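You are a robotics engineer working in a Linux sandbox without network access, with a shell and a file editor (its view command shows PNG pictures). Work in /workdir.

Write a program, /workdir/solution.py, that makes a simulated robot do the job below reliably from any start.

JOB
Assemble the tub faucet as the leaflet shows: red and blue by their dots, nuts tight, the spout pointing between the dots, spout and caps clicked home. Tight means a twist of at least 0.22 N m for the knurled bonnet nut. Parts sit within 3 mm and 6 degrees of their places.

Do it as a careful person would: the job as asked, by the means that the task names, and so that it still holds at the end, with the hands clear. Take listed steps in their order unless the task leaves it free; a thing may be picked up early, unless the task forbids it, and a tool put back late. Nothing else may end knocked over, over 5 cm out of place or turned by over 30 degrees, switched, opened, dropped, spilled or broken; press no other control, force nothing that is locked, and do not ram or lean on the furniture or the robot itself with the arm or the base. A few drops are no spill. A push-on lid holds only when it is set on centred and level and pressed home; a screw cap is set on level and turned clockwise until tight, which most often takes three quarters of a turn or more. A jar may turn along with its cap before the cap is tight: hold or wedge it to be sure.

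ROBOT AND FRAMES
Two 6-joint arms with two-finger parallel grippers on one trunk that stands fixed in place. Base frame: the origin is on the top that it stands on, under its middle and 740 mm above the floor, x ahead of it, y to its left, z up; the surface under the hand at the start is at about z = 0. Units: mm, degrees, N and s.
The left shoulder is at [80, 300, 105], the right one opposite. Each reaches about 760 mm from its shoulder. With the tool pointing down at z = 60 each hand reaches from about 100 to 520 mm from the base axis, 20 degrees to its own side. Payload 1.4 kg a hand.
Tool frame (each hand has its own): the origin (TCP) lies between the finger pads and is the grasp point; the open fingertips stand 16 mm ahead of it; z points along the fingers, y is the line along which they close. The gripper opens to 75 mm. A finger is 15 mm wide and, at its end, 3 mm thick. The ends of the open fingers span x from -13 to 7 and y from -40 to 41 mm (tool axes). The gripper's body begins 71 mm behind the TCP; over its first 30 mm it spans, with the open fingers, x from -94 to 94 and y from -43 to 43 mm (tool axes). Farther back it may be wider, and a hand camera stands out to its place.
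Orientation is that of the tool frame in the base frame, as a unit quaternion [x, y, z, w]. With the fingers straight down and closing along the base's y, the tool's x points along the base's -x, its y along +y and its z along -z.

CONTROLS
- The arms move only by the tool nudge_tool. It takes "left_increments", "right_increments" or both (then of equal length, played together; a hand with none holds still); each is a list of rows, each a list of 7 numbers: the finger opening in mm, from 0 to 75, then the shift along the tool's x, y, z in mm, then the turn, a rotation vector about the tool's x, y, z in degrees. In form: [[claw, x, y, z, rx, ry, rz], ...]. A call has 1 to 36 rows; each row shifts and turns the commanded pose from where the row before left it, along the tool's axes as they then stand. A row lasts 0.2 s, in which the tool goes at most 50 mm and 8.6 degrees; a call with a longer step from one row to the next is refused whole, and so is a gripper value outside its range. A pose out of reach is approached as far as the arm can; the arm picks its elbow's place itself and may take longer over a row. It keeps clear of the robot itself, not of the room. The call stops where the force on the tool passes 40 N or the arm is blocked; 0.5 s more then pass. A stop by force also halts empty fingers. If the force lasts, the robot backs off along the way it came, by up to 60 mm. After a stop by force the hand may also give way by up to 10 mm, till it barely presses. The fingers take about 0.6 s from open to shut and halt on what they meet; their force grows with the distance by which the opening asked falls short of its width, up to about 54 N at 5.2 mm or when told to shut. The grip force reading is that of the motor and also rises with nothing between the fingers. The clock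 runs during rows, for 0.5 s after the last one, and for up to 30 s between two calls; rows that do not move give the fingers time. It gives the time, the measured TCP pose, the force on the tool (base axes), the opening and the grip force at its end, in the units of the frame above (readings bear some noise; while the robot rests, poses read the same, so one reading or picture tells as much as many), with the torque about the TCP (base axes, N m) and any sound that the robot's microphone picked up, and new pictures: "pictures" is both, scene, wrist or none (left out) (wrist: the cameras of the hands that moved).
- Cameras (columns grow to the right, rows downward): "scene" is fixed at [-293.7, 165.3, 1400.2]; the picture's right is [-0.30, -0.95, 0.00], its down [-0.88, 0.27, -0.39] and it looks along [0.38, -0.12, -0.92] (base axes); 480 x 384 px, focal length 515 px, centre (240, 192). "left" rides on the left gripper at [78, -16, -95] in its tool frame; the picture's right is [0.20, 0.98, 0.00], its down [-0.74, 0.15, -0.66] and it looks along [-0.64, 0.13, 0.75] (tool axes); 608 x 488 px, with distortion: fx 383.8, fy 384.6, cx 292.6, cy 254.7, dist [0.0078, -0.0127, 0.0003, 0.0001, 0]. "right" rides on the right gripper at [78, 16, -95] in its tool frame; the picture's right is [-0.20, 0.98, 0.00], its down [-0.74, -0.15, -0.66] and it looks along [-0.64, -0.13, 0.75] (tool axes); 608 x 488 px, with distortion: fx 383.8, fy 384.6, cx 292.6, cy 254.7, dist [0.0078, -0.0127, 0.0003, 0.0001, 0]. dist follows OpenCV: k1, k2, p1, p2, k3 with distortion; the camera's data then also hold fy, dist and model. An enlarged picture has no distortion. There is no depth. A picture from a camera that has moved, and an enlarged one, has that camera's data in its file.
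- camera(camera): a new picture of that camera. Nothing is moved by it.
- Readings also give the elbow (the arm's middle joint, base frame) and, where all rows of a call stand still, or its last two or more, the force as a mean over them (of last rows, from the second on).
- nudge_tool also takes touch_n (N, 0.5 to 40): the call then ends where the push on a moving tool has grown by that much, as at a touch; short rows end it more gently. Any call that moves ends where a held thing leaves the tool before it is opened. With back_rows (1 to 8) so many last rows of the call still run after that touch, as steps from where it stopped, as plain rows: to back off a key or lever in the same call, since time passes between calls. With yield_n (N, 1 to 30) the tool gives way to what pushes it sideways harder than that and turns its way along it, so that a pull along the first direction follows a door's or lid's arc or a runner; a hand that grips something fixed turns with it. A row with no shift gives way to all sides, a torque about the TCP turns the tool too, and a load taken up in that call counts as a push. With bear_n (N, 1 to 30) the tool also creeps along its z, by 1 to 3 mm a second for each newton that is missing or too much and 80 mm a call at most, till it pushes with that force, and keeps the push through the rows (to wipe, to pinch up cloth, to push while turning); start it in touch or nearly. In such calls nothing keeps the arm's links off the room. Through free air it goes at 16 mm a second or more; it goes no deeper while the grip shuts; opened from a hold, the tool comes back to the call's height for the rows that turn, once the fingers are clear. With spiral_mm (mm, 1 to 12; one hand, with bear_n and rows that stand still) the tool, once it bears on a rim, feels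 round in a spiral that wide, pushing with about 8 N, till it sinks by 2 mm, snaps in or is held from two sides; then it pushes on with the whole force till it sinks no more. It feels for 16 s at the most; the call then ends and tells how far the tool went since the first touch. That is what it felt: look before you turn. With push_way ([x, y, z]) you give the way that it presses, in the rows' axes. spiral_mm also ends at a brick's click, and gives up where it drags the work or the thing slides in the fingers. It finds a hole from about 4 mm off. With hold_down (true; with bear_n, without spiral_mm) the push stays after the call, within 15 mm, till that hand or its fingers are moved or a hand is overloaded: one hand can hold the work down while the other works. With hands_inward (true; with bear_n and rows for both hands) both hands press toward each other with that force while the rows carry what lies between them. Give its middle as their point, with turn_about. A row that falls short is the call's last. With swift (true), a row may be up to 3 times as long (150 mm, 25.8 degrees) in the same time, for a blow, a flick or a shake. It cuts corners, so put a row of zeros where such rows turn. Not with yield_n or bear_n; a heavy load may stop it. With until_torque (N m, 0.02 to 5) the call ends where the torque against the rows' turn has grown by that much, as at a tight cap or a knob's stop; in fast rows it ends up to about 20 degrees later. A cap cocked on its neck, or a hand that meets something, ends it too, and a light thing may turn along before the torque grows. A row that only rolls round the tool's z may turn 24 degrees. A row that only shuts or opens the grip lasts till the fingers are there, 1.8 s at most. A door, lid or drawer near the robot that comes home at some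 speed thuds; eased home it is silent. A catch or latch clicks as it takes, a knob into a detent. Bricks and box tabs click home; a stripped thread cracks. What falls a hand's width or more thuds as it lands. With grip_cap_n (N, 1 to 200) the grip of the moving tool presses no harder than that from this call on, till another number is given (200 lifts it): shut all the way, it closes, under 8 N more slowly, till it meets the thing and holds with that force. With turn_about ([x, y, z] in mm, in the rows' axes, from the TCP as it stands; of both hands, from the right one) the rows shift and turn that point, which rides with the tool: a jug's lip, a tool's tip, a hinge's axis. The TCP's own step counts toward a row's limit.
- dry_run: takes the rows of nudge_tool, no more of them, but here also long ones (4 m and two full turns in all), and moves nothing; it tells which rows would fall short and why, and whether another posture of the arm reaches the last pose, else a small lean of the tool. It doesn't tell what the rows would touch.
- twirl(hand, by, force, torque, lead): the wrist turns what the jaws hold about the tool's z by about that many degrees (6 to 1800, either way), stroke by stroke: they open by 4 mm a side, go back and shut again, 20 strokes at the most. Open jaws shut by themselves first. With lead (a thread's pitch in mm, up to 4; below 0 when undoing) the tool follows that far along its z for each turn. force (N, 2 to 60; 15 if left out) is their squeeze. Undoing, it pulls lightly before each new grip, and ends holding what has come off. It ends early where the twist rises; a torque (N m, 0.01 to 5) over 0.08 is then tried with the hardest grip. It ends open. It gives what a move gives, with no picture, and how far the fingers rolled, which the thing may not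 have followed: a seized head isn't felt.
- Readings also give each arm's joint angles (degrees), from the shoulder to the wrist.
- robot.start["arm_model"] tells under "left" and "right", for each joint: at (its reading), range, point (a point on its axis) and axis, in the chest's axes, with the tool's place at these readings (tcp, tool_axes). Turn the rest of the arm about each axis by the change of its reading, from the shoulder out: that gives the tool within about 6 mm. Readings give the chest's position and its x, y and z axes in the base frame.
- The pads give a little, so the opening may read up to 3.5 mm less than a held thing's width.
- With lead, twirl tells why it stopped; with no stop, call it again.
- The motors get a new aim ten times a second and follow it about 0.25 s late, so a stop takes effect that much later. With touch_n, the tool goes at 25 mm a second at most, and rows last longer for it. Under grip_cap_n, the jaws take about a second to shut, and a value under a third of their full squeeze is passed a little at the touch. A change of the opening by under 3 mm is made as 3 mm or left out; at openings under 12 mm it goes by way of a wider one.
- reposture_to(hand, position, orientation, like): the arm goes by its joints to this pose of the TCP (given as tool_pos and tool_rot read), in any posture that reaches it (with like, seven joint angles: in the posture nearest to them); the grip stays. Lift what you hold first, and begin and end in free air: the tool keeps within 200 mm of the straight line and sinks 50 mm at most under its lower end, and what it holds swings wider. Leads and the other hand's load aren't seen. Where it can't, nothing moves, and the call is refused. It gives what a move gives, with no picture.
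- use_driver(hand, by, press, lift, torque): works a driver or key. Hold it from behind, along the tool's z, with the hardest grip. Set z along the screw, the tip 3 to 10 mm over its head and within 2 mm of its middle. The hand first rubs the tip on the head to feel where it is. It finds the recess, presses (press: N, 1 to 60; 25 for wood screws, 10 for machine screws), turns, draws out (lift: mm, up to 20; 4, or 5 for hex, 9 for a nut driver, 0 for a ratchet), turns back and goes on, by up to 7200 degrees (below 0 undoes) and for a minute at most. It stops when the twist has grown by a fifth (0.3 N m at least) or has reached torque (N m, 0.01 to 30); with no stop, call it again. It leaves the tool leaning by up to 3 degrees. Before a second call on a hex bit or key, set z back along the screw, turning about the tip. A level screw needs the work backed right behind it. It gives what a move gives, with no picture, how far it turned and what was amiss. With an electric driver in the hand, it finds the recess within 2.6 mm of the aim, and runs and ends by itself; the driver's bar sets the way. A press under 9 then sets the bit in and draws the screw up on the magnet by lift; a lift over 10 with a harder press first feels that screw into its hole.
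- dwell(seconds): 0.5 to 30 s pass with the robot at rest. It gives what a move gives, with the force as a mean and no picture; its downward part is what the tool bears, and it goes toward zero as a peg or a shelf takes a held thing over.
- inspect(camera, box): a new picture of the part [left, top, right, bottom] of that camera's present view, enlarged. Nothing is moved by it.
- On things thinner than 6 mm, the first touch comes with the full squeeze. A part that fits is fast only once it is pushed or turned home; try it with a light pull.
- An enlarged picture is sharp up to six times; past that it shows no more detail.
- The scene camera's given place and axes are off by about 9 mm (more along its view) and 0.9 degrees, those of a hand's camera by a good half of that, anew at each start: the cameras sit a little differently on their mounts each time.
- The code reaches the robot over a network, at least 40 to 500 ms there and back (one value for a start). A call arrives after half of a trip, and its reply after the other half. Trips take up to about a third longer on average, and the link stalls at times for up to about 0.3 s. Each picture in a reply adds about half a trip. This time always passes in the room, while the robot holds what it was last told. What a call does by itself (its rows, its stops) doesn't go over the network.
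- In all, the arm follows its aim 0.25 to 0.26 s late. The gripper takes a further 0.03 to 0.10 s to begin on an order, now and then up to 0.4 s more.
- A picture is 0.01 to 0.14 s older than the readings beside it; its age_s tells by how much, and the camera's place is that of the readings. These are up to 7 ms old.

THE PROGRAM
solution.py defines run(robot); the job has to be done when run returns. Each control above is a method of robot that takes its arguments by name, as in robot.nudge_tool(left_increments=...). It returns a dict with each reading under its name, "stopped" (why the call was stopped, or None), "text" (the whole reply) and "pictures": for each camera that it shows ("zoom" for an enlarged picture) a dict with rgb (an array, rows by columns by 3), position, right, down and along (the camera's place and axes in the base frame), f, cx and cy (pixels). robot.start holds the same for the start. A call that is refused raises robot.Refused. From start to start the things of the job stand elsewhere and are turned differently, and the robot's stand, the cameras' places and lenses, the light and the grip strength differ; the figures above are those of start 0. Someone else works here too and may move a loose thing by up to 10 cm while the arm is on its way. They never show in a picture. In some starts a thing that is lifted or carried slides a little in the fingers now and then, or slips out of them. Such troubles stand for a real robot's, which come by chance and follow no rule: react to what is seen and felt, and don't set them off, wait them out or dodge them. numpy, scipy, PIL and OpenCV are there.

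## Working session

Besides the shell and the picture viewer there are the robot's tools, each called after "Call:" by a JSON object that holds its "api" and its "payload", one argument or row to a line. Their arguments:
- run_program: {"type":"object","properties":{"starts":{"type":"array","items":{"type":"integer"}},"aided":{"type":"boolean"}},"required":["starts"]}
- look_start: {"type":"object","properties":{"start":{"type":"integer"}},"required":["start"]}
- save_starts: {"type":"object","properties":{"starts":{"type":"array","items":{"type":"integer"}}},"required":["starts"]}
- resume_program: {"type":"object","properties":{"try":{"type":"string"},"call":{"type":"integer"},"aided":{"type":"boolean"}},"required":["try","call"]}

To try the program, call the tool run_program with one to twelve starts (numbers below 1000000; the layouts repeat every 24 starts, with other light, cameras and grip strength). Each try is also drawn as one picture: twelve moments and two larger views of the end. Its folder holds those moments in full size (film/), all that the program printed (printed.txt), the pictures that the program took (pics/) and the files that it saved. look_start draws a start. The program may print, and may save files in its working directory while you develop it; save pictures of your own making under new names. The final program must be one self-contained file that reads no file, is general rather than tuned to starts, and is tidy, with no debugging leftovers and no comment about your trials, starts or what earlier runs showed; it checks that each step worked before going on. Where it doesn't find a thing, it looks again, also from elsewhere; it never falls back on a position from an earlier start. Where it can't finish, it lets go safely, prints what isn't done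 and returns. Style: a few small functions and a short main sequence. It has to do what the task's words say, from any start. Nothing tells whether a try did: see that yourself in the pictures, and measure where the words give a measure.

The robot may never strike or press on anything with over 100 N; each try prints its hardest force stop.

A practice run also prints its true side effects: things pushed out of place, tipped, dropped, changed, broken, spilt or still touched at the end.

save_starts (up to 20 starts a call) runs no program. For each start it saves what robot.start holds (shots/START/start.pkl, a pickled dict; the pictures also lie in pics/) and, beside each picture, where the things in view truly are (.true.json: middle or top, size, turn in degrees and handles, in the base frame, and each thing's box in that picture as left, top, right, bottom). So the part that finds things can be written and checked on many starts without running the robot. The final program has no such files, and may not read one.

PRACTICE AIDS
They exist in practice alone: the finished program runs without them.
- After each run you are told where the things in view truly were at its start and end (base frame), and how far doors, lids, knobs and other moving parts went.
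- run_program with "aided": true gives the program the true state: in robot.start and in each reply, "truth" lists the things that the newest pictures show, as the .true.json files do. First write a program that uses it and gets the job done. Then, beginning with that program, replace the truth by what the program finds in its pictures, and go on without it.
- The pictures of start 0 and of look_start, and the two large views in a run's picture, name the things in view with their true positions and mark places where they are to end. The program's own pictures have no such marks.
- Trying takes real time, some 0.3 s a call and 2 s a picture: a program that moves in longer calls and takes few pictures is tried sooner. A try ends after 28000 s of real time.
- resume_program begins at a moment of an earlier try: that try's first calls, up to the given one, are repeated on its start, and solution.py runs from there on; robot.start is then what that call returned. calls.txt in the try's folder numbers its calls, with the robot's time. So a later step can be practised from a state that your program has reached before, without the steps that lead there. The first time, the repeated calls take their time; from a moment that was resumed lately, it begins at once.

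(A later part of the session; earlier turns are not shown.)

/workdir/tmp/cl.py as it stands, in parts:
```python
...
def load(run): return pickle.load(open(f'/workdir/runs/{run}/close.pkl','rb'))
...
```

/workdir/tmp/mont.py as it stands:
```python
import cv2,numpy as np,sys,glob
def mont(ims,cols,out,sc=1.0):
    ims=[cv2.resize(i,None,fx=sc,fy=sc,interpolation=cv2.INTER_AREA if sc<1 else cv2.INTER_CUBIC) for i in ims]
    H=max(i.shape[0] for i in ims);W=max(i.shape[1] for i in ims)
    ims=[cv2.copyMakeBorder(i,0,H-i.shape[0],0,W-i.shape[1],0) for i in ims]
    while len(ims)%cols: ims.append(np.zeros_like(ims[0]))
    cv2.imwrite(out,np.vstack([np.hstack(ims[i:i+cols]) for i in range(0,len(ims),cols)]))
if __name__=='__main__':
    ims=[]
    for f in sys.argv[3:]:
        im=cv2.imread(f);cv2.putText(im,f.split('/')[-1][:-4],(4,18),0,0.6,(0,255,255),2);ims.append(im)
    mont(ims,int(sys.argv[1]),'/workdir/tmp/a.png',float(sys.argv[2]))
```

```bash
cd /workdir && cat src/25_shapes.py src/30_survey.py
```

```text
# ---------------------------------------------------------------- shapes, and fitting them to pictures

DECK, RIM, POST_TOP, BOARD = 46.0, 66.0, 86.0, 20.0  # heights: plate, valve body, post, spout holder
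VALVES = {"red": (-115.0, 0.0), "blue": (115.0, 0.0)}
POST, PIN = (0.0, 12.0), (0.0, -69.7)  # on the plate, on the spout
SEAT = (0.0, 57.5, BOARD)  # the spout's place on its holder


def mesh(grid, crease=30.0):
    """The edges of a surface made of stacked loops, without the first and the last loop.

    A row holds an edge's middle, its span, the normals on both sides, and whether it is convex and sharp."""
    after = np.roll(grid, -1, 1)
    normals = unit(np.cross(after[1:] - grid[:-1], grid[1:] - after[:-1]))
    centres = (grid[1:] + grid[:-1] + after[1:] + after[:-1]) / 4
    loops = (grid[1:-1], after[1:-1], normals[:-1], normals[1:], centres[1:])
    seams = (grid[1:-2], grid[2:-1], np.roll(normals, 1, 1)[1:-1], normals[1:-1], centres[1:-1])
    a, b, first, second, beyond = [np.concatenate(pair).reshape(-1, 3) for pair in zip(loops, seams)]
    convex = (first * (beyond - a)).sum(1) < 1e-6
    sharp = (first * second).sum(1) < np.cos(np.radians(crease))
    return np.c_[(a + b) / 2, b - a, first, second, convex, sharp]


def lathe(profile, at=(0, 0), sides=32, crease=30.0):
    """A turned body from its (radius, height) profile."""
    profile = np.array(profile, float)
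    rows = [np.linspace(a, b, int(abs(b[1] - a[1]) / 3) + 2)[1:] for a, b in zip(profile[1:-2], profile[2:-1])]
    radius, height = np.vstack([profile[:2], *rows, profile[-1]]).T[..., None]
    angle = np.linspace(0, 2 * np.pi, sides, endpoint=False)
    return mesh(np.stack([at[0] + radius * np.cos(angle), at[1] + radius * np.sin(angle), height + 0 * angle], -1), crease)


def slab(length, width, top):
    """The far edges of a board's top."""
    corners = np.array([[1, 1], [-1, 1], [-1, -1], [1, -1], [1, 1]]) * [length / 2, width / 2]
    loop = np.vstack([np.linspace(a, b, 20, endpoint=False) for a, b in zip(corners, corners[1:])])
    return mesh(np.array([np.insert(loop * size, 2, z, 1) for size, z in ((1, top - 5), (1, top), (0.5, top))]), 100.0)


def arch():
    bend, around = np.meshgrid(np.radians(np.linspace(2, 152, 40)), np.linspace(0, 2 * np.pi, 32, endpoint=False), indexing="ij")
    boxy = (np.cos(around) ** 4 + np.sin(around) ** 4) ** -0.25
    radius = 69.2 + (9.6 - 1.55 * bend) * boxy * np.sin(around)
    across = (18.0 + 0.9 * bend) * boxy * np.cos(around)
    return mesh(np.stack([across, radius * np.cos(bend) - 68.7, radius * np.sin(bend) + 34.3], -1), 100.0)


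def valve(at):
    return lathe([(9, DECK), (15.6, DECK), (15.6, RIM - 1), (14.6, RIM), (12.5, RIM), (11.5, RIM - 1), (11.5, DECK)], at, 24)


def ring(radius, at, z):
    return lathe([(radius, z - 1), (radius, z), (1, z)], at, 20)


SHAPES = {
    "cartridge": lathe([(1, 0), (11, 0), (11, 25), (4, 25), (4, 79.5), (2.8, 81), (1, 81)], sides=24),
    "nut": lathe([(9, 0), (19.8, 0), (19.8, 21), (18.7, 22), (5.2, 22), (5.2, 15)]),
    "cover": lathe([(9, 0), (26, 0), (26, 2), (23.9, 6), (23.9, 36), (21.4, 39.6), (5, 41), (5, 35)], crease=28.0),
    "knob": lathe([(9, 0), (13.3, 0), (19.7, 6), (22.2, 15), (22.2, 22), (18.7, 30), (10, 36), (5, 36)], crease=100.0),
    "cap": lathe([(1, 0), (9, 0), (9, 11), (7, 13), (4, 13.8), (1, 14)], sides=24, crease=40.0),
    "flange": lathe([(12, 0), (27, 0), (27, 7.6), (23, 11), (10.9, 11), (10.9, 5)], crease=45.0),
    "button": lathe([(1, 0), (8.5, 0), (8.5, 14), (6.5, 16), (4, 16.8), (1, 17)], sides=24, crease=40.0),
    "spout": np.vstack([lathe([(9, 0), (20, 0), (20, 35), (18, 37), (9, 37)]), arch(),
                        lathe([(3, 108), (3, 112), (3, 119.5), (2, 120.5), (1, 120.5)], PIN, 16)]),
    "holder": np.vstack([slab(190, 175, BOARD)] + [ring(12, (x, 7.5), BOARD) for x in (-70, 70)]),
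    "plate": np.vstack([slab(360, 110, DECK), lathe([(5, DECK), (10, DECK), (10, POST_TOP - 2.5), (7.5, POST_TOP), (1, POST_TOP)], POST)]
                       + [part for at in VALVES.values() for part in (valve(at), ring(7.5, (at[0], -42), DECK))]),
}
SHAPES["holder"] = np.vstack([SHAPES["holder"], SHAPES["spout"] + np.r_[SEAT, np.zeros(11)]])
TONES = np.array([[0.4, 0.5, 0.1], [2.0, -2.0, 0.0], [-0.7, -0.7, 1.4]], np.float32) / 6  # brightness and two hues


def outline(shape, pose, view):
    """The edges that a view shows of a shape: their middles, their pixels, normals there, and weights."""
    toward = apply(inv(pose), view.eye) - shape[:, :3]
    first, second = (toward * shape[:, 6:9]).sum(1) > 0, (toward * shape[:, 9:12]).sum(1) > 0
    shown = shape[((first != second) & (shape[:, 12] > 0)) | (first & second & (shape[:, 13] > 0))]
    pixels, ends = [view.project(apply(pose, shown[:, :3] + k * shown[:, 3:6])) for k in (0, 0.1)]
    keep = view.shows(pixels) & (norm(ends - pixels, axis=1) > 0.03)
    along = (ends - pixels)[keep]
    return shown[keep, :3], pixels[keep], unit(along[:, ::-1] * [1, -1]), np.minimum(norm(along, axis=1) * 2.5, 1.0)


def edges_near(view, pixels, normals, reach):
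    """How far along each normal the likeliest edge lies (pixels), and how clear it is (0 to 1)."""
    steps = np.arange(-int(reach) - 3, int(reach) + 4)
    line = pixels[:, None] + normals[:, None] * steps[:, None]
    sideways = (normals[:, ::-1] * [1, -1])[:, None]
    colours = sum(view.sample(line + side * sideways) for side in (-1, 0, 1)) / 3
    tones = np.sqrt(colours + 10) @ TONES.T
    slope = norm(tones[:, 2:] - tones[:, :-2], axis=2)
    before, here, after = slope[:, :-2], slope[:, 1:-1], slope[:, 2:]
    clear = (here >= before) * (here > after) * here ** 2 / (here ** 2 + 0.15 ** 2)
    best = np.arange(len(pixels)), (clear * here ** 0.25 * np.exp(-(steps[2:-2] / reach) ** 2)).argmax(1)
    between = (after - before)[best] / np.maximum(2 * (2 * here - before - after)[best], 1e-4)
    return steps[2:-2][best[1]] + np.clip(between, -0.5, 0.5), clear[best]


def fit(shape, pose, views, freedom, reaches=(6.0, 4.0, 2.5, 1.5, 1.0, 1.0), frame=None):
    """Shifts and turns a shape onto the edges in the views; returns its pose and how well each view agrees.

    freedom tells by how much (mm, degrees) it may be off along and about the axes of frame; reaches are in mm."""
    frame = pose if frame is None else frame
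    tie, free = inv(frame) @ pose, np.flatnonzero(freedom)
    stiff = np.diag(np.array(freedom, float)[free] ** -2.0)
    step, agreement = np.zeros(6), np.zeros((len(views), 2))
    for reach in reaches:
        pose = frame @ twist(step) @ tie
        nudged = np.array([frame @ twist(step + 0.1 * np.eye(6)[k]) @ tie for k in free])
        normal, pull = stiff.copy(), -stiff @ step[free]
        for k, view in enumerate(views):
            points, pixels, normals, weights = outline(shape, pose, view)
            if len(points) < 6:
                agreement[k] = 0
                continue
            span = max(1.5, reach * view.lens[0, 0] / norm(apply(pose, points.mean(0)) - view.eye))
            offsets, clear = edges_near(view, pixels, normals, span)
            slopes = ((view.project(apply(nudged, points)) - pixels) * normals).sum(-1) / 0.1
            agreeing = weights * clear / (1 + (1.5 * offsets / span) ** 2) ** 2
            agreement[k] = agreeing.sum(), weights.sum()
            trust = agreeing * min(1.0, 60 / weights.sum()) / (0.5 * span) ** 2
            normal += slopes * trust @ slopes.T
            pull += slopes * trust @ offsets
        step[free] += np.linalg.solve(normal, pull)
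    return frame @ twist(step) @ tie, agreement


def rating(agreement):
    return agreement[:, 0].sum() / (agreement[:, 1].sum() + 5)
# ---------------------------------------------------------------- survey and self-calibration

SURVEY = np.array([[20, -5, 80, 83, 0, 30], [48, -38, 102, 81, 7, 84], [14, -39, 113, 77, -38, 89],
                   [-4, -6, 97, 83, -47, 96], [0, 7, 70, 82, -37, 90], [-64, -37, 106, 81, -47, 103],
                   [25, -30, 105, 70, 10, -20], [46, -5, 105, 73, 67, -89], [17, -25, 96, 81, 43, -106],
                   [11, -20, 118, 80, 51, -103], [-22, -14, 95, 81, 44, -112]], float)


def keypoints(view):
    sift = cv2.SIFT_create(900, contrastThreshold=0.012, enable_precise_upscale=True)
    points, marks = sift.detectAndCompute(cv2.cvtColor(view.rgb, cv2.COLOR_RGB2GRAY), hand_mask(view, 25).astype(np.uint8))
    if len(points) < 2:
        return np.zeros((2, 3)), np.zeros((2, 128), np.float32)
    return view.rays([p.pt for p in points]) @ view.pose[:3, :3], np.sqrt(marks / marks.sum(1, keepdims=True))


def crossings(poses, first, second, rays_a, rays_b):
    """Where matched rays come closest, by what angle (degrees) they miss, and how unsure that place is."""
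    a, b = np.einsum("nij,nj->ni", poses[first, :3, :3], rays_a), np.einsum("nij,nj->ni", poses[second, :3, :3], rays_b)
    eye, line = poses[first, :3, 3], poses[second, :3, 3] - poses[first, :3, 3]
    across = np.cross(a, b)
    sine = np.maximum(norm(across, axis=1), 1e-3)
    far_a, far_b = [(np.cross(line, ray) * across).sum(1) / sine ** 2 for ray in (b, a)]
    points = eye + (a * far_a[:, None] + line + b * far_b[:, None]) / 2
    far = np.hypot(far_a, far_b) + 1e-6
    miss = np.degrees((line * across).sum(1) / sine / far)
    return points, np.where(np.minimum(far_a, far_b) > 60, miss, 20.0), np.radians(far / sine)


class Calibration:
    """Finds the arms' joint offsets, footings and camera mounts from spots seen in two pictures."""

    SPREAD = np.array([0.35, 0.6, 2.7, 1.5, 2.0, 6, 5, 7, 0.35, 0.3, 0.3, 0.7, 0.7, 0.7, 0.17, 0.17, 0.13])

    def __init__(self, arms):
        self.arms, self.views, self.marks, self.matches = arms, [], [], []
        self.guess = np.zeros(2 * len(self.SPREAD))

    def add(self, view):
        """Matches a view with the earlier ones. A match: both views' numbers, both rays, a weight, a known height."""
        rays, marks = keypoints(view)
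        for k, (old_rays, old_marks) in enumerate(self.marks):
            apart = np.sqrt(np.maximum(2 - 2 * marks @ old_marks.T, 0))
            best, two = apart.argmin(1), np.partition(apart, 1, axis=1)
            keep = np.flatnonzero((two[:, 0] < 0.72 * two[:, 1]) & (apart.argmin(0)[best] == np.arange(len(best))))
            keep = keep[np.argsort(two[keep, 0])[:50]] if len(keep) >= 6 else []
            self.matches += [(len(self.views), k, rays[n], old_rays[best[n]], min(1.0, np.sqrt(20 / len(keep))), np.nan) for n in keep]
        self.views.append(view)
        self.marks.append((rays, marks))

    def anchor(self, shape, pose, height):
        """Adds a part that stands on the table as a spot of known height."""
        rays = {}
        for k, view in enumerate(self.views):
            seen, agreement = fit(shape, pose, [view], (4, 4, 0, 0, 0, 0), (3, 2, 1, 1), view.pose)
            if rating(agreement) > 0.4:
                rays[k] = unit(apply(inv(view.pose) @ seen, (0, 0, height)))
        self.matches += [(i, j, rays[i], rays[j], 1.0, height) for i, j in itertools.combinations(rays, 2)]

    def cameras(self, guess):
        poses = np.zeros((len(self.views), 4, 4))
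        for arm, values in zip(self.arms, np.split(guess, 2) * self.SPREAD):
            arm.adjust(values)
            mine = [k for k, view in enumerate(self.views) if view.arm is arm]
            poses[mine] = arm.pose_at(np.array([self.views[k].bent for k in mine])) @ arm.mount
        return poses

    def solve(self, scales):
        """Refines the guess, taking misses of up to about these angles as good; returns the good spots."""
        *rays, weights, known = [np.array(column) for column in zip(*self.matches)]

        def misfit(guess, levels):
            points, miss, unsure = crossings(self.cameras(guess), *rays)
            return np.r_[miss, np.nan_to_num((points[:, 2] - levels) / unsure)]

        for scale in scales:
            points, miss, unsure = crossings(self.cameras(self.guess), *rays)
            good, levels = (abs(miss) < 2 * scale) & (unsure < 25), known.copy()
            for height in (0.0, BOARD, DECK) if scale < 0.2 else ():
                levels[good & np.isnan(known) & (abs(points[:, 2] - height) < 3)] = height
            now = misfit(self.guess, levels)
            slopes = np.array([misfit(self.guess + 1e-4 * step, levels) - now for step in np.eye(len(self.guess))]) / 1e-4
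            start = self.guess.copy()
            for _ in range(6):
                trust = (np.tile(weights, 2) / (2 * scale) / (1 + ((now + (self.guess - start) @ slopes) / scale) ** 2 / 4)) ** 2
                self.guess = start - np.linalg.solve(slopes * trust @ slopes.T + np.eye(len(start)), slopes * trust @ now + start)
        points, miss, unsure = crossings(self.cameras(self.guess), *rays)
        for view in self.views:
            view.place()
        return points[(abs(miss) < 2 * scale) & (unsure < 25)]

    def begin(self, views):
        for view in views:
            self.add(view)
        return self.solve((3.0, 2.0, 1.0, 0.5, 0.25, 0.15, 0.1, 0.08))


def move_both(arms, postures, **options):
    rows = max(arm.count(arm.aim, posture) for arm, posture in zip(arms, postures))
    return play({arm: list(np.linspace(arm.aim, posture, rows + 1)[1:]) + [posture] * 2
                 for arm, posture in zip(arms, postures)}, **options)


def survey(arms):
    """Raises both hands and looks over the whole table from above."""
    move_both(arms, [arm.q + [0, -15, 0, -4, 0, 0] for arm in arms])
    for arm in arms:
        arm.resync(arm.aim)
        arm.opening = 0.0
    views = []
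    for posture in SURVEY:
        reply = move_both(arms, [posture * MIRROR[arm.hand] for arm in arms], pictures="wrist")
        views += [arm.view(reply["pictures"][arm.hand]) for arm in arms]
    return views
```

```bash
cd /workdir && cat src/35_find.py tmp/base_dev.py tmp/t.py
```

```text
# ---------------------------------------------------------------- finding the things

CELL = 3.0
TABLE = np.stack(np.meshgrid(np.arange(-30, 900, CELL), np.arange(-810, 810, CELL), indexing="ij"), -1)
HUES = ("green", "red", "blue", "warm", "grey", "dark")
CHROME = ("grey", "dark", "warm")
# For each round part: its radius, its height, the height at which it is looked for, and its hues.
KINDS = {"cartridge": (11, 81, 18, ()), "nut": (20, 22, 18, ("warm",)), "cover": (26, 41, 39, CHROME),
         "knob": (22.5, 36, 18, ("grey",)), "cap": (9, 14, 9, ()), "flange": (27, 11, 9, CHROME),
         "button": (8.5, 17, 9, ("dark",))}


class Thing:
    """A thing of the job; its pose is that of the middle of its underside."""

    def __init__(self, kind, colour=None):
        self.kind, self.colour, self.shape = kind, colour, SHAPES[kind]
        self.name = f"{colour} {kind}" if colour else kind
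        self.pose, self.fitted = None, False
        if kind in KINDS:
            self.radius, self.height, self.level, hues_of_kind = KINDS[kind]
            self.hues = hues_of_kind or (colour,)


def tints(rgb):
    """Redness, blueness and brightness, as logarithms."""
    logs = np.log(np.asarray(rgb, np.float32) + 6)
    return logs - logs[..., 1:2] * np.float32([1, 0, 1])


def table_tint(views):
    """The commonest colour at the table's height."""
    spots = np.insert(TABLE[40:200:6, 100:440:6], 2, 0.0, -1)
    seen = np.vstack([tints(view.sample(pixels)[view.shows(pixels)]) for view in views for pixels in [view.project(spots)]])
    tint = np.median(seen, 0)
    for reach in (0.3, 0.15, 0.08):
        tint = np.median(seen[norm((seen - tint)[:, ::2], axis=1) < reach], 0)
    return tint


def hues(view):
    """For each pixel, the number of its hue, counted from 1; 0 where the hand is."""
    red, bright, blue = np.moveaxis(tints(cv2.GaussianBlur(view.rgb, (0, 0), 0.7)) - view.arm.tint, -1, 0)
    tests = [~view.room, (red > 0.75) & (blue > -0.25), (blue > 0.55) & (red < 0.15), (blue < -0.22) | (red - blue > 0.22),
             (red + blue > 0.16) & (bright < -0.45), red + blue > 0.16]
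    return np.select(tests, [0, 2, 3, 4, 6, 5], 1).astype(np.uint8)


def hue_shares(views, height):
    """For each cell of a level plane, the share of the views that see each hue there."""
    votes = np.zeros((len(HUES) + 1,) + TABLE.shape[:2], np.float32)
    for view in views:
        cells = np.array([[0, CELL, TABLE[0, 0, 0]], [CELL, 0, TABLE[0, 0, 1]], [0, 0, height], [0, 0, 1]])
        warp = view.lens @ (inv(view.pose) @ cells)[:3]
        seen = cv2.warpPerspective(view.hues, warp, TABLE.shape[1::-1], flags=cv2.INTER_NEAREST | cv2.WARP_INVERSE_MAP)
        depth = warp[2, 0] * np.arange(TABLE.shape[1]) + warp[2, 1] * np.arange(TABLE.shape[0])[:, None] + warp[2, 2]
        weight = (depth > 50) * (300 / np.maximum(depth, 200)) ** 2
        for hue in range(1, len(votes)):
            votes[hue] += weight * (seen == hue)
    return dict(zip(HUES, votes[1:] / (votes.sum(0) + 0.05)))


def nearest_views(views, place, count=7):
    showing = [view for view in views if view.shows(view.project(place))]
    return sorted(showing, key=lambda view: norm(view.eye - place))[:count]


def hue_match(thing, pose, views):
    """The share of the part's surface that has the right hue in the views."""
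    shape, right, seen = thing.shape[::3], 0, 3
    if thing.hues == CHROME:
        shape = shape[shape[:, 2] > thing.height - 4]
    allowed = np.tile(np.isin(("hand",) + HUES, thing.hues), (len(shape), 1))
    if thing.kind == "cartridge":
        allowed[shape[:, 2] > 26] = np.isin(("hand",) + HUES, "warm")
    for view in views:
        pixels = view.project(apply(pose, shape[:, :3]))
        facing = (unit(apply(inv(pose), view.eye) - shape[:, :3]) * shape[:, 9:12]).sum(1) > 0.3
        shown = np.flatnonzero(facing & view.shows(pixels))
        column, row = pixels[shown].round().astype(int).T
        right, seen = right + allowed[shown, view.hues[row, column]].sum(), seen + len(shown)
    return right / seen


def peaks(score, count, least):
    spots = np.argwhere((score == ndimage.maximum_filter(score, 9)) & (score > least))
    return sorted(map(tuple, spots), key=lambda spot: -score[spot])[:count]


def contrast(inner, outer, inside, around):
    """How much of one map lies inside a stencil, times how much of another lies around it."""
    means = [cv2.filter2D(share, -1, np.float32(area / area.sum())) for share, area in ((inner, inside), (outer, around))]
    return means[0] * means[1]


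def stencil(reach):
    steps = np.arange(-int(reach / CELL), int(reach / CELL) + 1) * CELL
    return np.stack(np.meshgrid(steps, steps, indexing="ij"), -1)


def lying(thing, place, heading):
    """The pose of a part on its side, with the middle of its thick end at this place."""
    return shift((*place[:2], thing.radius)) @ spin(2, heading) @ spin(1, 90) @ shift((0, 0, -min(thing.height, 25) / 2))


def settle(thing, pose, views, reaches=(6.0, 4.0, 2.5, 1.5, 1.0)):
    """Fits a thing that rests on the table; returns how well it fits, and its pose."""
    place = apply(pose, (0, 0, 10))
    turns = thing.kind not in KINDS or pose[2, 2] < 0.5
    pose, agreement = fit(thing.shape, pose, views, (6, 6, 0.8, 0, 0, 4 * turns), reaches, shift(place))
    return rating(agreement) * (hue_match(thing, pose, views) if thing.kind in KINDS else 1), pose


def sightings(thing, shares, views, allowed):
    """The places where a round part may be, each as (how well it fits, pose)."""
    share = sum(shares[thing.level][hue] for hue in thing.hues)
    far = norm(stencil(thing.radius + 14), axis=-1)
    score = contrast(share, shares[thing.level]["green"] + 0.3 * (1 - share), far < thing.radius - 2, far > thing.radius + 3)
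    found = []
    for spot in peaks(score * allowed, 7, 0.2):
        poses, near = [shift((*TABLE[spot], 0))], nearest_views(views, np.r_[TABLE[spot], thing.level])
        if thing.kind == "cartridge":
            sideways = [lying(thing, TABLE[spot], heading) for heading in range(0, 360, 8)]
            poses.append(max(sideways, key=lambda pose: hue_match(thing, pose, near[:4])))
        found += [settle(thing, pose, near) for pose in poses]
    return found


def find_board(thing, size, shares, views, allowed):
    """The pose of the plate or of the spout's holder: a warm rectangle with the table around it."""
    cells, found = stencil(norm(size) / 2 + 20), []
    for heading in range(0, 180, 5):
        beyond = (abs(cells @ spin(2, heading)[:2, :2]) - np.array(size) / 2).max(-1)
        score = contrast(shares["warm"] * allowed, 1 - 0.7 * shares["warm"] * allowed - 0.3 * shares["grey"], beyond < 0, abs(beyond - 10) < 8)
        found.append((score.max(), heading, TABLE[np.unravel_index(score.argmax(), score.shape)]))
    _, heading, place = max(found, key=lambda entry: entry[0])
    near = nearest_views(views, np.r_[place, 30], 10)
    poses = [shift((*place, 0)) @ spin(2, heading + turn) for turn in range(0, 360, 180 if size[0] > 2 * size[1] else 90)]
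    return [settle(thing, pose, near, (12, 9, 6, 4, 2.5, 1.5, 1.0)) for pose in poses]


def outside(pose, size, margin):
    return (abs((TABLE - pose[:2, 3]) @ pose[:2, :2]) - np.array(size) / 2).max(-1) > margin
import os,glob,sys
os.environ['OMP_NUM_THREADS']='1';os.environ['OPENBLAS_NUM_THREADS']='1'
import pickle,time,json
for _f in sorted(glob.glob('/workdir/src/*.py')): exec(compile(open(_f).read(),_f,'exec'))
np.set_printoptions(precision=2,suppress=True,linewidth=170)
sys.path.insert(0,'/workdir/tmp')
from mont import mont
class Fake:
    def __init__(s,start): s.start=start
def load_survey(run):
    start,out=pickle.load(open(f'/workdir/runs/{run}/survey.pkl','rb'))
    rb=Fake(start);arms=[Arm(rb,h) for h in BASE];views=[];truth={}
    for t in start.get('truth',[]): truth[(t['name'],tuple(t['centre']))]=t
    for aims,r in out:
        for t in r.get('truth',[]): truth[(t['name'],tuple(t['centre']))]=t
        for a in arms:
            a.aim=aims[a.hand];a.note(r);views.append(a.view(r['pictures'][a.hand]))
    return arms,views,list(truth.values())
def load_dense(run,arms):
    _,V=pickle.load(open(f'/workdir/runs/{run}/views.pkl','rb'));views=[]
    for h,aim,r in V:
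        a=[x for x in arms if x.hand==h][0];a.aim=aim;a.note(r);views.append(a.view(r['pictures'][h]))
    return views
RUNS=(0,1,3,5,6,8,11,13,17,20,22,23)
KIND={'valve cartridge':'cartridge','valve cover':'cover','crystal knob':'knob','spout flange':'flange','knurled bonnet nut':'nut','index cap':'cap','diverter button':'button','arched spout':'spout','spout holder':'holder','faucet deck plate':'plate'}
def true_pose(t):
    T=shift(np.array(t['centre'])*[1,1,0])@spin(2,t['yaw'])
    return T@shift(SEAT) if t['name']=='arched spout' else T
def calibrated(s,fresh=False):
    arms,views,truth=load_survey(f'008_start{s}');c=Calibration(arms);f=f'/workdir/tmp/cal{s}.pkl'
    if fresh or not os.path.exists(f):
        spots=c.begin(views);pickle.dump((c.guess,c.matches,c.marks,spots),open(f,'wb'))
    else:
        c.views=views;c.guess,c.matches,c.marks,spots=pickle.load(open(f,'rb'));c.cameras(c.guess)
        for v in views: v.place()
    return c,spots,truth
def draw(v,shape,pose,im=None,sc=1):
    im=cv2.resize(v.rgb[...,::-1],None,fx=sc,fy=sc,interpolation=cv2.INTER_CUBIC) if im is None else im
    for p in outline(shape,pose,v)[1]: cv2.circle(im,tuple(((p+.5)*sc-.5).round().astype(int)),1 if sc>1 else 0,(0,255,255),-1)
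    return im
def load_close(s,arms):
    import re
    L=[l for l in open(f'/workdir/runs/010_start{s}/log.txt') if not l.startswith(' ')]
    F=sorted(glob.glob(f'/workdir/runs/010_start{s}/pics/*_zoom.png'));views=[]
    for l,f in zip(L,F):
        h='left' if ' left ' in l else 'right';a=[x for x in arms if x.hand==h][0]
        aim,d,_=[np.array(x.split(),float) for x in re.findall(r'\[(.*?)\]',l)]
        n=int(f.split('/')[-1][:3])-1;f=f'/workdir/runs/010_start{s}/pics/{n:03d}_{h}'
        p=json.load(open(f+'.json'));p['rgb']=cv2.imread(f+'.png')[...,::-1];a.aim=aim;a.width=75.;views.append(a.view(p));views[-1].name=l.split(h)[0].strip()
    return views
def rigid(A,B):
    a,b=A.mean(0),B.mean(0);H=(A-a).T@(B-b);T=spin(2,np.degrees(np.arctan2(H[0,1]-H[1,0],H[0,0]+H[1,1])));T[:2,3]=(b-apply(T,a))[:2];return T
def align(views,truth):
    P=[t for t in truth if KIND.get(t['name']) in('cap','nut','cover','flange','button','cartridge','knob') and not t['tilt']]
    T=np.eye(4)
    for r in(16,0,0):
        out=[]
        for t in P:
            S=SHAPES[KIND[t['name']]];p0=T@true_pose(t);vs=sorted([v for v in views if v.shows(v.project(p0[:3,3]))],key=lambda v:norm(v.eye-p0[:3,3]))[:7]
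            if r and KIND[t['name']] not in('cap','nut','cartridge'): continue
            b=max(((rating(a),p) for x in np.arange(-r,r+1,16) for y in np.arange(-r,r+1,16) for p,a in[fit(S,shift([x,y,0])@p0,vs,[10,10,6,0,0,0],(12,9,6,4,2,1.5,1))]),key=lambda t:t[0])
            out.append((t,b[1],b[0],len(vs)))
        A=np.array([true_pose(o[0])[:3,3] for o in out]);B=np.array([o[1][:3,3] for o in out]);k=np.array([o[2]>.25 for o in out])
        for lim in(12,6,4):
            T=rigid(A[k],B[k]);e=B-apply(T,A);k2=k&(norm(e[:,:2],axis=1)<lim);k=k2 if k2.sum()>2 else k
    return T,out,e
_view=Arm.view
def _v(self,picture):
    v=_view(self,picture);v.q=backward(self.hand,picture_pose(picture)@inv(self.given_mount));v.sign=self.aim-v.q;return v
Arm.view=_v
exec(open('/workdir/tmp/base_dev.py').read())
for s in map(int,sys.argv[1:]):
    c,spots,truth=calibrated(s);V=c.views;t0=time.time()
    for a in c.arms: a.tint=table_tint([v for v in V if v.arm is a])
    for v in V: v.hues=hues(v)
    S={h:hue_shares(V,h) for h in(9,18,39,46)};allowed=np.ones(TABLE.shape[:2],bool);line=f'{s}: '
    for k,size,h in(('plate',(360,110),46),('holder',(190,175),18)):
        F=find_board(Thing(k),size,S[h],V,allowed);r,p=max(F,key=lambda f:f[0]);t=[t for t in truth if KIND.get(t['name'])==k][0]
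        line+=f"{k} {np.array([f[0] for f in F])} err {step_between(true_pose(t),p)[[0,1,2,5]].round(1)} ";allowed&=outside(p,size,4)
    print(line);line='    '
    for k,col in[('cartridge','red'),('cartridge','blue'),('cap','red'),('cap','blue'),('nut',None),('cover',None),('knob',None),('flange',None),('button',None)]:
        F=sightings(Thing(k,col),S,V,allowed);good=[];bad=[0]
        for r,p in F:
            h=KINDS[k][1]/2;ok=any(KIND.get(t['name'])==k and norm(apply(p,(0,0,h))-t['centre'])<6 for t in truth)
            (good if ok else bad).append(round(float(r),2))
        line+=f'{k[:3]} {sorted(good)[::-1]}/{max(bad)} '
    print(line,round(time.time()-t0,1))
```

```bash
cd /workdir && cat tmp/mont.py && ls shots/0/pics && python3 -c "
import json
print(json.dumps(json.load(open('shots/0/pics/000_scene.true.json')))[:5000])" && cat exp_close.py | head -50
```

```text
import cv2,numpy as np,sys,glob
def mont(ims,cols,out,sc=1.0):
    ims=[cv2.resize(i,None,fx=sc,fy=sc,interpolation=cv2.INTER_AREA if sc<1 else cv2.INTER_CUBIC) for i in ims]
    H=max(i.shape[0] for i in ims);W=max(i.shape[1] for i in ims)
    ims=[cv2.copyMakeBorder(i,0,H-i.shape[0],0,W-i.shape[1],0) for i in ims]
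    while len(ims)%cols: ims.append(np.zeros_like(ims[0]))
    cv2.imwrite(out,np.vstack([np.hstack(ims[i:i+cols]) for i in range(0,len(ims),cols)]))
if __name__=='__main__':
    ims=[]
    for f in sys.argv[3:]:
        im=cv2.imread(f);cv2.putText(im,f.split('/')[-1][:-4],(4,18),0,0.6,(0,255,255),2);ims.append(im)
    mont(ims,int(sys.argv[1]),'/workdir/tmp/a.png',float(sys.argv[2]))
000_left.json
000_left.png
000_left.true.json
000_right.json
000_right.png
000_right.true.json
000_scene.json
000_scene.png
000_scene.true.json
{"time_s": 0.0, "things": [{"name": "faucet deck plate", "centre": [257.0, 2.0, 43.0], "size": [360.0, 110.0, 86.0], "yaw": 2.0, "tilt": 0, "foot_top_z": [0.0, 86.0], "box": [198, 140, 273, 263]}, {"name": "valve cartridge", "centre": [159.0, 250.0, 41.0], "size": [22.0, 22.0, 81.0], "yaw": -99.0, "tilt": 0, "foot_top_z": [0.0, 81.0], "box": [155, 249, 165, 262]}, {"name": "valve cover", "centre": [493.0, -266.0, 21.0], "size": [52.0, 52.0, 41.0], "yaw": -47.0, "tilt": 0, "foot_top_z": [0.0, 41.0], "box": [285, 101, 302, 121]}, {"name": "crystal knob", "centre": [188.0, 118.0, 18.0], "size": [45.0, 45.0, 36.0], "yaw": -105.0, "tilt": 0, "foot_top_z": [0.0, 36.0], "box": [195, 225, 211, 242]}, {"name": "valve cartridge", "centre": [109.0, 396.0, 41.0], "size": [22.0, 22.0, 81.0], "yaw": -115.0, "tilt": 0, "foot_top_z": [0.0, 81.0], "box": [105, 282, 117, 295]}, {"name": "valve cover", "centre": [182.0, -271.0, 21.0], "size": [52.0, 52.0, 41.0], "yaw": -51.0, "tilt": 0, "foot_top_z": [0.0, 41.0], "box": [322, 187, 342, 208]}, {"name": "crystal knob", "centre": [148.0, -399.0, 18.0], "size": [45.0, 45.0, 36.0], "yaw": 170.0, "tilt": 0, "foot_top_z": [0.0, 36.0], "box": [375, 188, 386, 203]}, {"name": "spout flange", "centre": [319.0, -392.0, 6.0], "size":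 [54.0, 54.0, 11.0], "yaw": 33.0, "tilt": 0, "foot_top_z": [0.0, 11.0], "box": [343, 145, 351, 157]}, {"name": "knurled bonnet nut", "centre": [254.0, -97.0, 11.0], "size": [40.0, 40.0, 22.0], "yaw": -15.0, "tilt": 0, "foot_top_z": [0.0, 22.0], "box": [261, 186, 274, 201]}, {"name": "index cap", "centre": [302.0, -273.0, 7.0], "size": [18.0, 18.0, 14.0], "yaw": -76.0, "tilt": 0, "foot_top_z": [0.0, 14.0], "box": [314, 161, 321, 168]}, {"name": "knurled bonnet nut", "centre": [414.0, -236.0, 11.0], "size": [40.0, 40.0, 22.0], "yaw": -105.0, "tilt": 0, "foot_top_z": [0.0, 22.0], "box": [287, 128, 300, 143]}, {"name": "index cap", "centre": [342.0, -148.0, 7.0], "size": [18.0, 18.0, 14.0], "yaw": -90.0, "tilt": 0, "foot_top_z": [0.0, 14.0], "box": [271, 160, 277, 167]}, {"name": "arched spout", "centre": [410.0, 451.0, 80.0], "size": [40.0, 155.0, 120.0], "yaw": -96.0, "tilt": 0, "foot_top_z": [20.0, 141.0], "box": [53, 168, 77, 213]}, {"name": "diverter button", "centre": [241.0, 425.0, 9.0], "size": [17.0, 17.0, 17.0], "yaw": -63.0, "tilt": 0, "foot_top_z": [0.0, 17.0], "box": [89, 246, 96, 253]}, {"name": "spout holder", "centre": [410.0, 451.0, 44.0], "size": [190.0, 175.0, 87.0], "yaw": -96.0, "tilt": 0, "foot_top_z": [0.0, 87.0], "box": [37, 168, 106, 233]}, {"name": "leaflet", "centre": [619.0, 69.0, 133.0], "size": [420.0, 193.0, 265.0], "yaw": -98.0, "tilt": 0, "foot_top_z": [0.0, 265.0], "box": [92, 29, 252, 143]}]}
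import pickle
HOME=np.array([0,-35,95,70,0,0.])
GP=np.array([[0,42,16],[0,-42,16],[-13,42,16],[7,-42,16],[94,20,-80],[94,-20,-80],[-94,43,-71],[-94,-43,-71],[0,70,-71],[0,-70,-71],[0,55,-30],[0,-55,-30],[-44,0,-170],[0,0,16]],float)
def log(*a): print(*a,file=open('log.txt','a'))
def run(robot):
    arms=[Arm(robot,h) for h in BASE]
    views=survey(arms);truth={}
    for t in robot.start['truth']+arms[0].reply['truth']: truth[(t['name'],tuple(t['centre']))]=t
    truth=list(truth.values())
    calibrate(arms,views)
    for a in arms: a.opening=75.
    move_both(arms,[HOME,HOME])
    def clear(a,Q):
        P=apply(a.pose_at(Q),GP);c=P[...,2].copy()
        for t in truth:
            d=apply(spin(2,-t['yaw']),(P-t['centre']).reshape(-1,3)).reshape(P.shape)
            ins=(abs(d[...,0])<t['size'][0]/2+30)&(abs(d[...,1])<t['size'][1]/2+30)
            c=np.minimum(c,np.where(ins,P[...,2]-t['foot_top_z'][1],999))
        return np.where(np.hypot(P[...,0],P[...,1])<120,-1,c).min(-1)
    rng=np.random.default_rng(0);out=[]
    def shoot(a,name,c,size):
        r=robot.camera(camera=a.hand);v=a.view(r['pictures'][a.hand]);u=v.project(c);s=max(41,size*384/norm(v.eye-c)*0.5)
        log(name,a.hand,a.aim.round(1),(a.q-a.aim).round(1),u.round());u=np.clip(u,[1.25*s,s],[608-1.25*s,488-s])
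        z=a.view(robot.inspect(camera=a.hand,box=[int(max(0,u[0]-s*1.25)),int(max(0,u[1]-s)),int(min(608,u[0]+s*1.25)),int(min(488,u[1]+s))])['pictures']['zoom'])
        out.append((name,c,[dict(rgb=x.rgb,lens=x.lens,pose=x.pose,tcp=x.tcp,hand=a.hand) for x in (v,z)],[b.tcp() for b in arms]))
    def look(name,c,size,elev,dist,az=None):
        c=np.array(c,float);best=None
        for a in arms:
            if c[1]*BASE[a.hand][1]<-300*60: continue
            n=20000;T=spin(2,rng.uniform(-180,180,n))@spin(1,180-rng.uniform(-15,45,n))@spin(0,rng.uniform(-35,35,n))
            ray=unit(np.c_[rng.uniform(-.15,.15,n),rng.uniform(-.3,-.05,n),np.ones(n)]);C=T@a.mount;d=np.einsum('nij,nj->ni',C[:,:3,:3],ray)
            T[:,:3,3]=c-d*dist-C[:,:3,3];Q=a.joints_for(T);k=slack(Q)>4
            Q,d=Q[k],d[k]
            if not len(Q): continue
            cost=abs(np.degrees(np.arcsin(-d[:,2]))-elev)+1000*(clear(a,Q)<12)+abs(Q[:,5])*.02
            if az is not None: cost+=0.5*np.degrees(np.arcsin(abs(unit(d[:,:2])@az)))
            for i in np.argsort(cost)[:30]:
                via=Q[i]+[0,-22,-5,-12,0,0]
                if cost[i]<500 and min(clear(a,np.linspace(x,y,15)).min() for x,y in((HOME,via),(via,Q[i])))>8:
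                    if best is None or cost[i]<best[0]: best=(cost[i],a,Q[i],via)
                    break
        if best is None: print('none',name);return
        _,a,q,via=best
        r=play({a:a.through([via])+[via]*2});log('  via',via.round(1),(a.q-a.aim).round(1),r['text'][:150].replace('\n',' '))
        play({a:a.through([q])+[q]*2});shoot(a,name,c,size);play({a:a.through([via,HOME])+[HOME]*2});log('  home',(a.q-a.aim).round(1))
        if abs(a.q-a.aim).max()>2.5: a.resync(HOME)
        pickle.dump((truth,out),open('close.pkl','wb'))
    seen=set()
    for t in truth:
        n=t['name'];c=np.array(t['centre'])
```

```bash
cd /workdir && python3 tmp/mont.py 4 1.0 $(for s in 0 1 2 3 4 5 6 7 8 9 10 11; do echo shots/$s/pics/000_scene.png; done)
```

```text
(no output)
```

View /workdir/tmp/a.png

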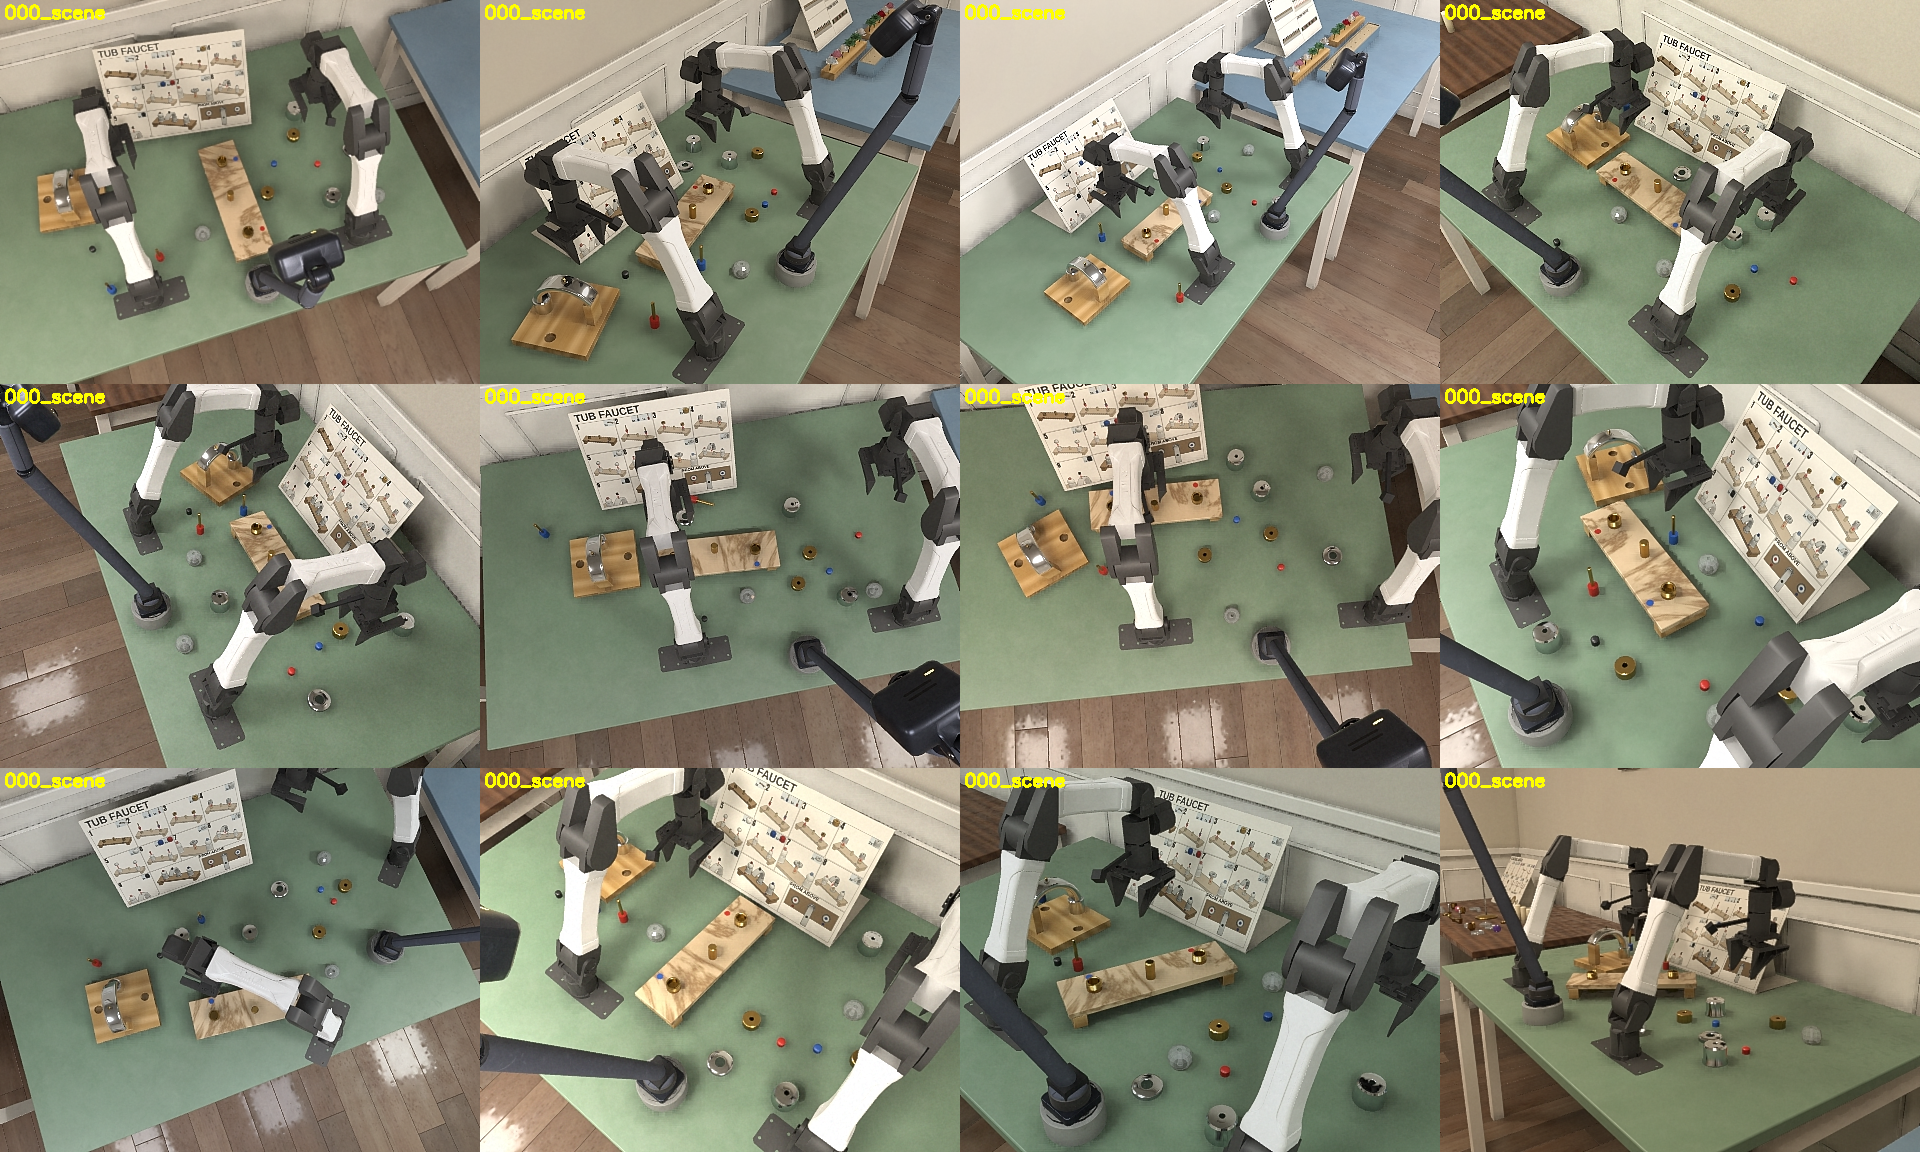

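```bash
cd /workdir && ls start0/pics pics | head -20 && python3 - <<'E'
import json,glob
for s in range(24):
    T={}
    for f in glob.glob(f'shots/{s}/pics/*.true.json'):
        for t in json.load(open(f))['things']: T[(t['name'],tuple(t['centre']))]=t
    d={t['name']:t for t in T.values()}
    g=lambda n:(d[n]['centre'][:2],d[n]['yaw']) if n in d else None
    print(s,len(T),'plate',g('faucet deck plate'),'holder',g('spout holder'),'leaf',g('leaflet'),[ (t['centre'],t['tilt'],t['yaw'],t['size']) for t in T.values() if t['tilt']])
E
```

```text
pics:

start0/pics:
000_left.json
000_left.png
000_right.json
000_right.png
000_scene.json
000_scene.png
0 16 plate ([257.0, 2.0], 2.0) holder ([410.0, 451.0], -96.0) leaf ([619.0, 69.0], -98.0) []
1 15 plate ([318.0, 7.0], 96.0) holder ([377.0, 407.0], -71.0) leaf ([555.0, 54.0], -94.0) []
2 13 plate ([306.0, 187.0], -92.0) holder ([340.0, 551.0], -93.0) leaf ([648.0, 206.0], -89.0) []
3 14 plate ([330.0, 0.0], -90.0) holder ([373.0, 330.0], -90.0) leaf ([627.0, 71.0], -85.0) []
4 15 plate ([355.0, 11.0], 92.0) holder ([354.0, 415.0], -70.0) leaf ([617.0, 103.0], -86.0) []
5 16 plate ([321.0, 195.0], -94.0) holder ([365.0, 517.0], -90.0) leaf ([635.0, 298.0], -90.0) [([509.0, 204.0, 11.0], 90, 153.0, [22.0, 22.0, 81.0])]
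6 15 plate ([412.0, 269.0], 90.0) holder ([311.0, 591.0], -64.0) leaf ([613.0, 332.0], -82.0) []
7 15 plate ([305.0, 210.0], -89.0) holder ([409.0, 526.0], -99.0) leaf ([612.0, 132.0], -93.0) []
8 16 plate ([291.0, 324.0], 38.0) holder ([645.0, 482.0], -140.0) leaf ([693.0, -12.0], -135.0) []
9 15 plate ([283.0, 110.0], 177.0) holder ([354.0, 519.0], -94.0) leaf ([596.0, 117.0], -91.0) []
10 16 plate ([311.0, 142.0], 155.0) holder ([345.0, 497.0], -92.0) leaf ([650.0, 279.0], -91.0) []
11 15 plate ([283.0, 33.0], 144.0) holder ([374.0, 328.0], -83.0) leaf ([639.0, 29.0], -88.0) []
12 12 plate ([320.0, 218.0], -93.0) holder ([375.0, 567.0], -98.0) leaf ([604.0, 201.0], -86.0) []
13 13 plate ([290.0, 274.0], -44.0) holder ([373.0, 630.0], -90.0) leaf ([632.0, 416.0], -96.0) []
14 15 plate ([239.0, 103.0], -4.0) holder ([240.0, 406.0], -114.0) leaf ([643.0, 39.0], -89.0) []
15 16 plate ([314.0, 29.0], 153.0) holder ([291.0, 356.0], -99.0) leaf ([640.0, -15.0], -88.0) []
16 15 plate ([309.0, 224.0], -89.0) holder ([339.0, 571.0], -93.0) leaf ([642.0, 196.0], -91.0) []
17 16 plate ([250.0, -68.0], 172.0) holder ([360.0, 251.0], -96.0) leaf ([645.0, 69.0], -92.0) []
18 16 plate ([333.0, -104.0], -91.0) holder ([472.0, 245.0], -89.0) leaf ([637.0, -128.0], -93.0) []
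19 14 plate ([318.0, 190.0], -90.0) holder ([409.0, 510.0], -86.0) leaf ([646.0, 154.0], -92.0) []
20 14 plate ([336.0, -165.0], -96.0) holder ([373.0, 130.0], -90.0) leaf None []
21 15 plate ([293.0, 101.0], 53.0) holder ([387.0, 466.0], -100.0) leaf ([627.0, 208.0], -93.0) []
22 16 plate ([295.0, 95.0], 177.0) holder ([307.0, 418.0], -79.0) leaf ([620.0, 112.0], -89.0) [([172.0, 413.0, 11.0], 90, -74.0, [22.0, 22.0, 81.0])]
23 15 plate ([445.0, 191.0], -135.0) holder None leaf ([710.0, 21.0], -133.0) []
```

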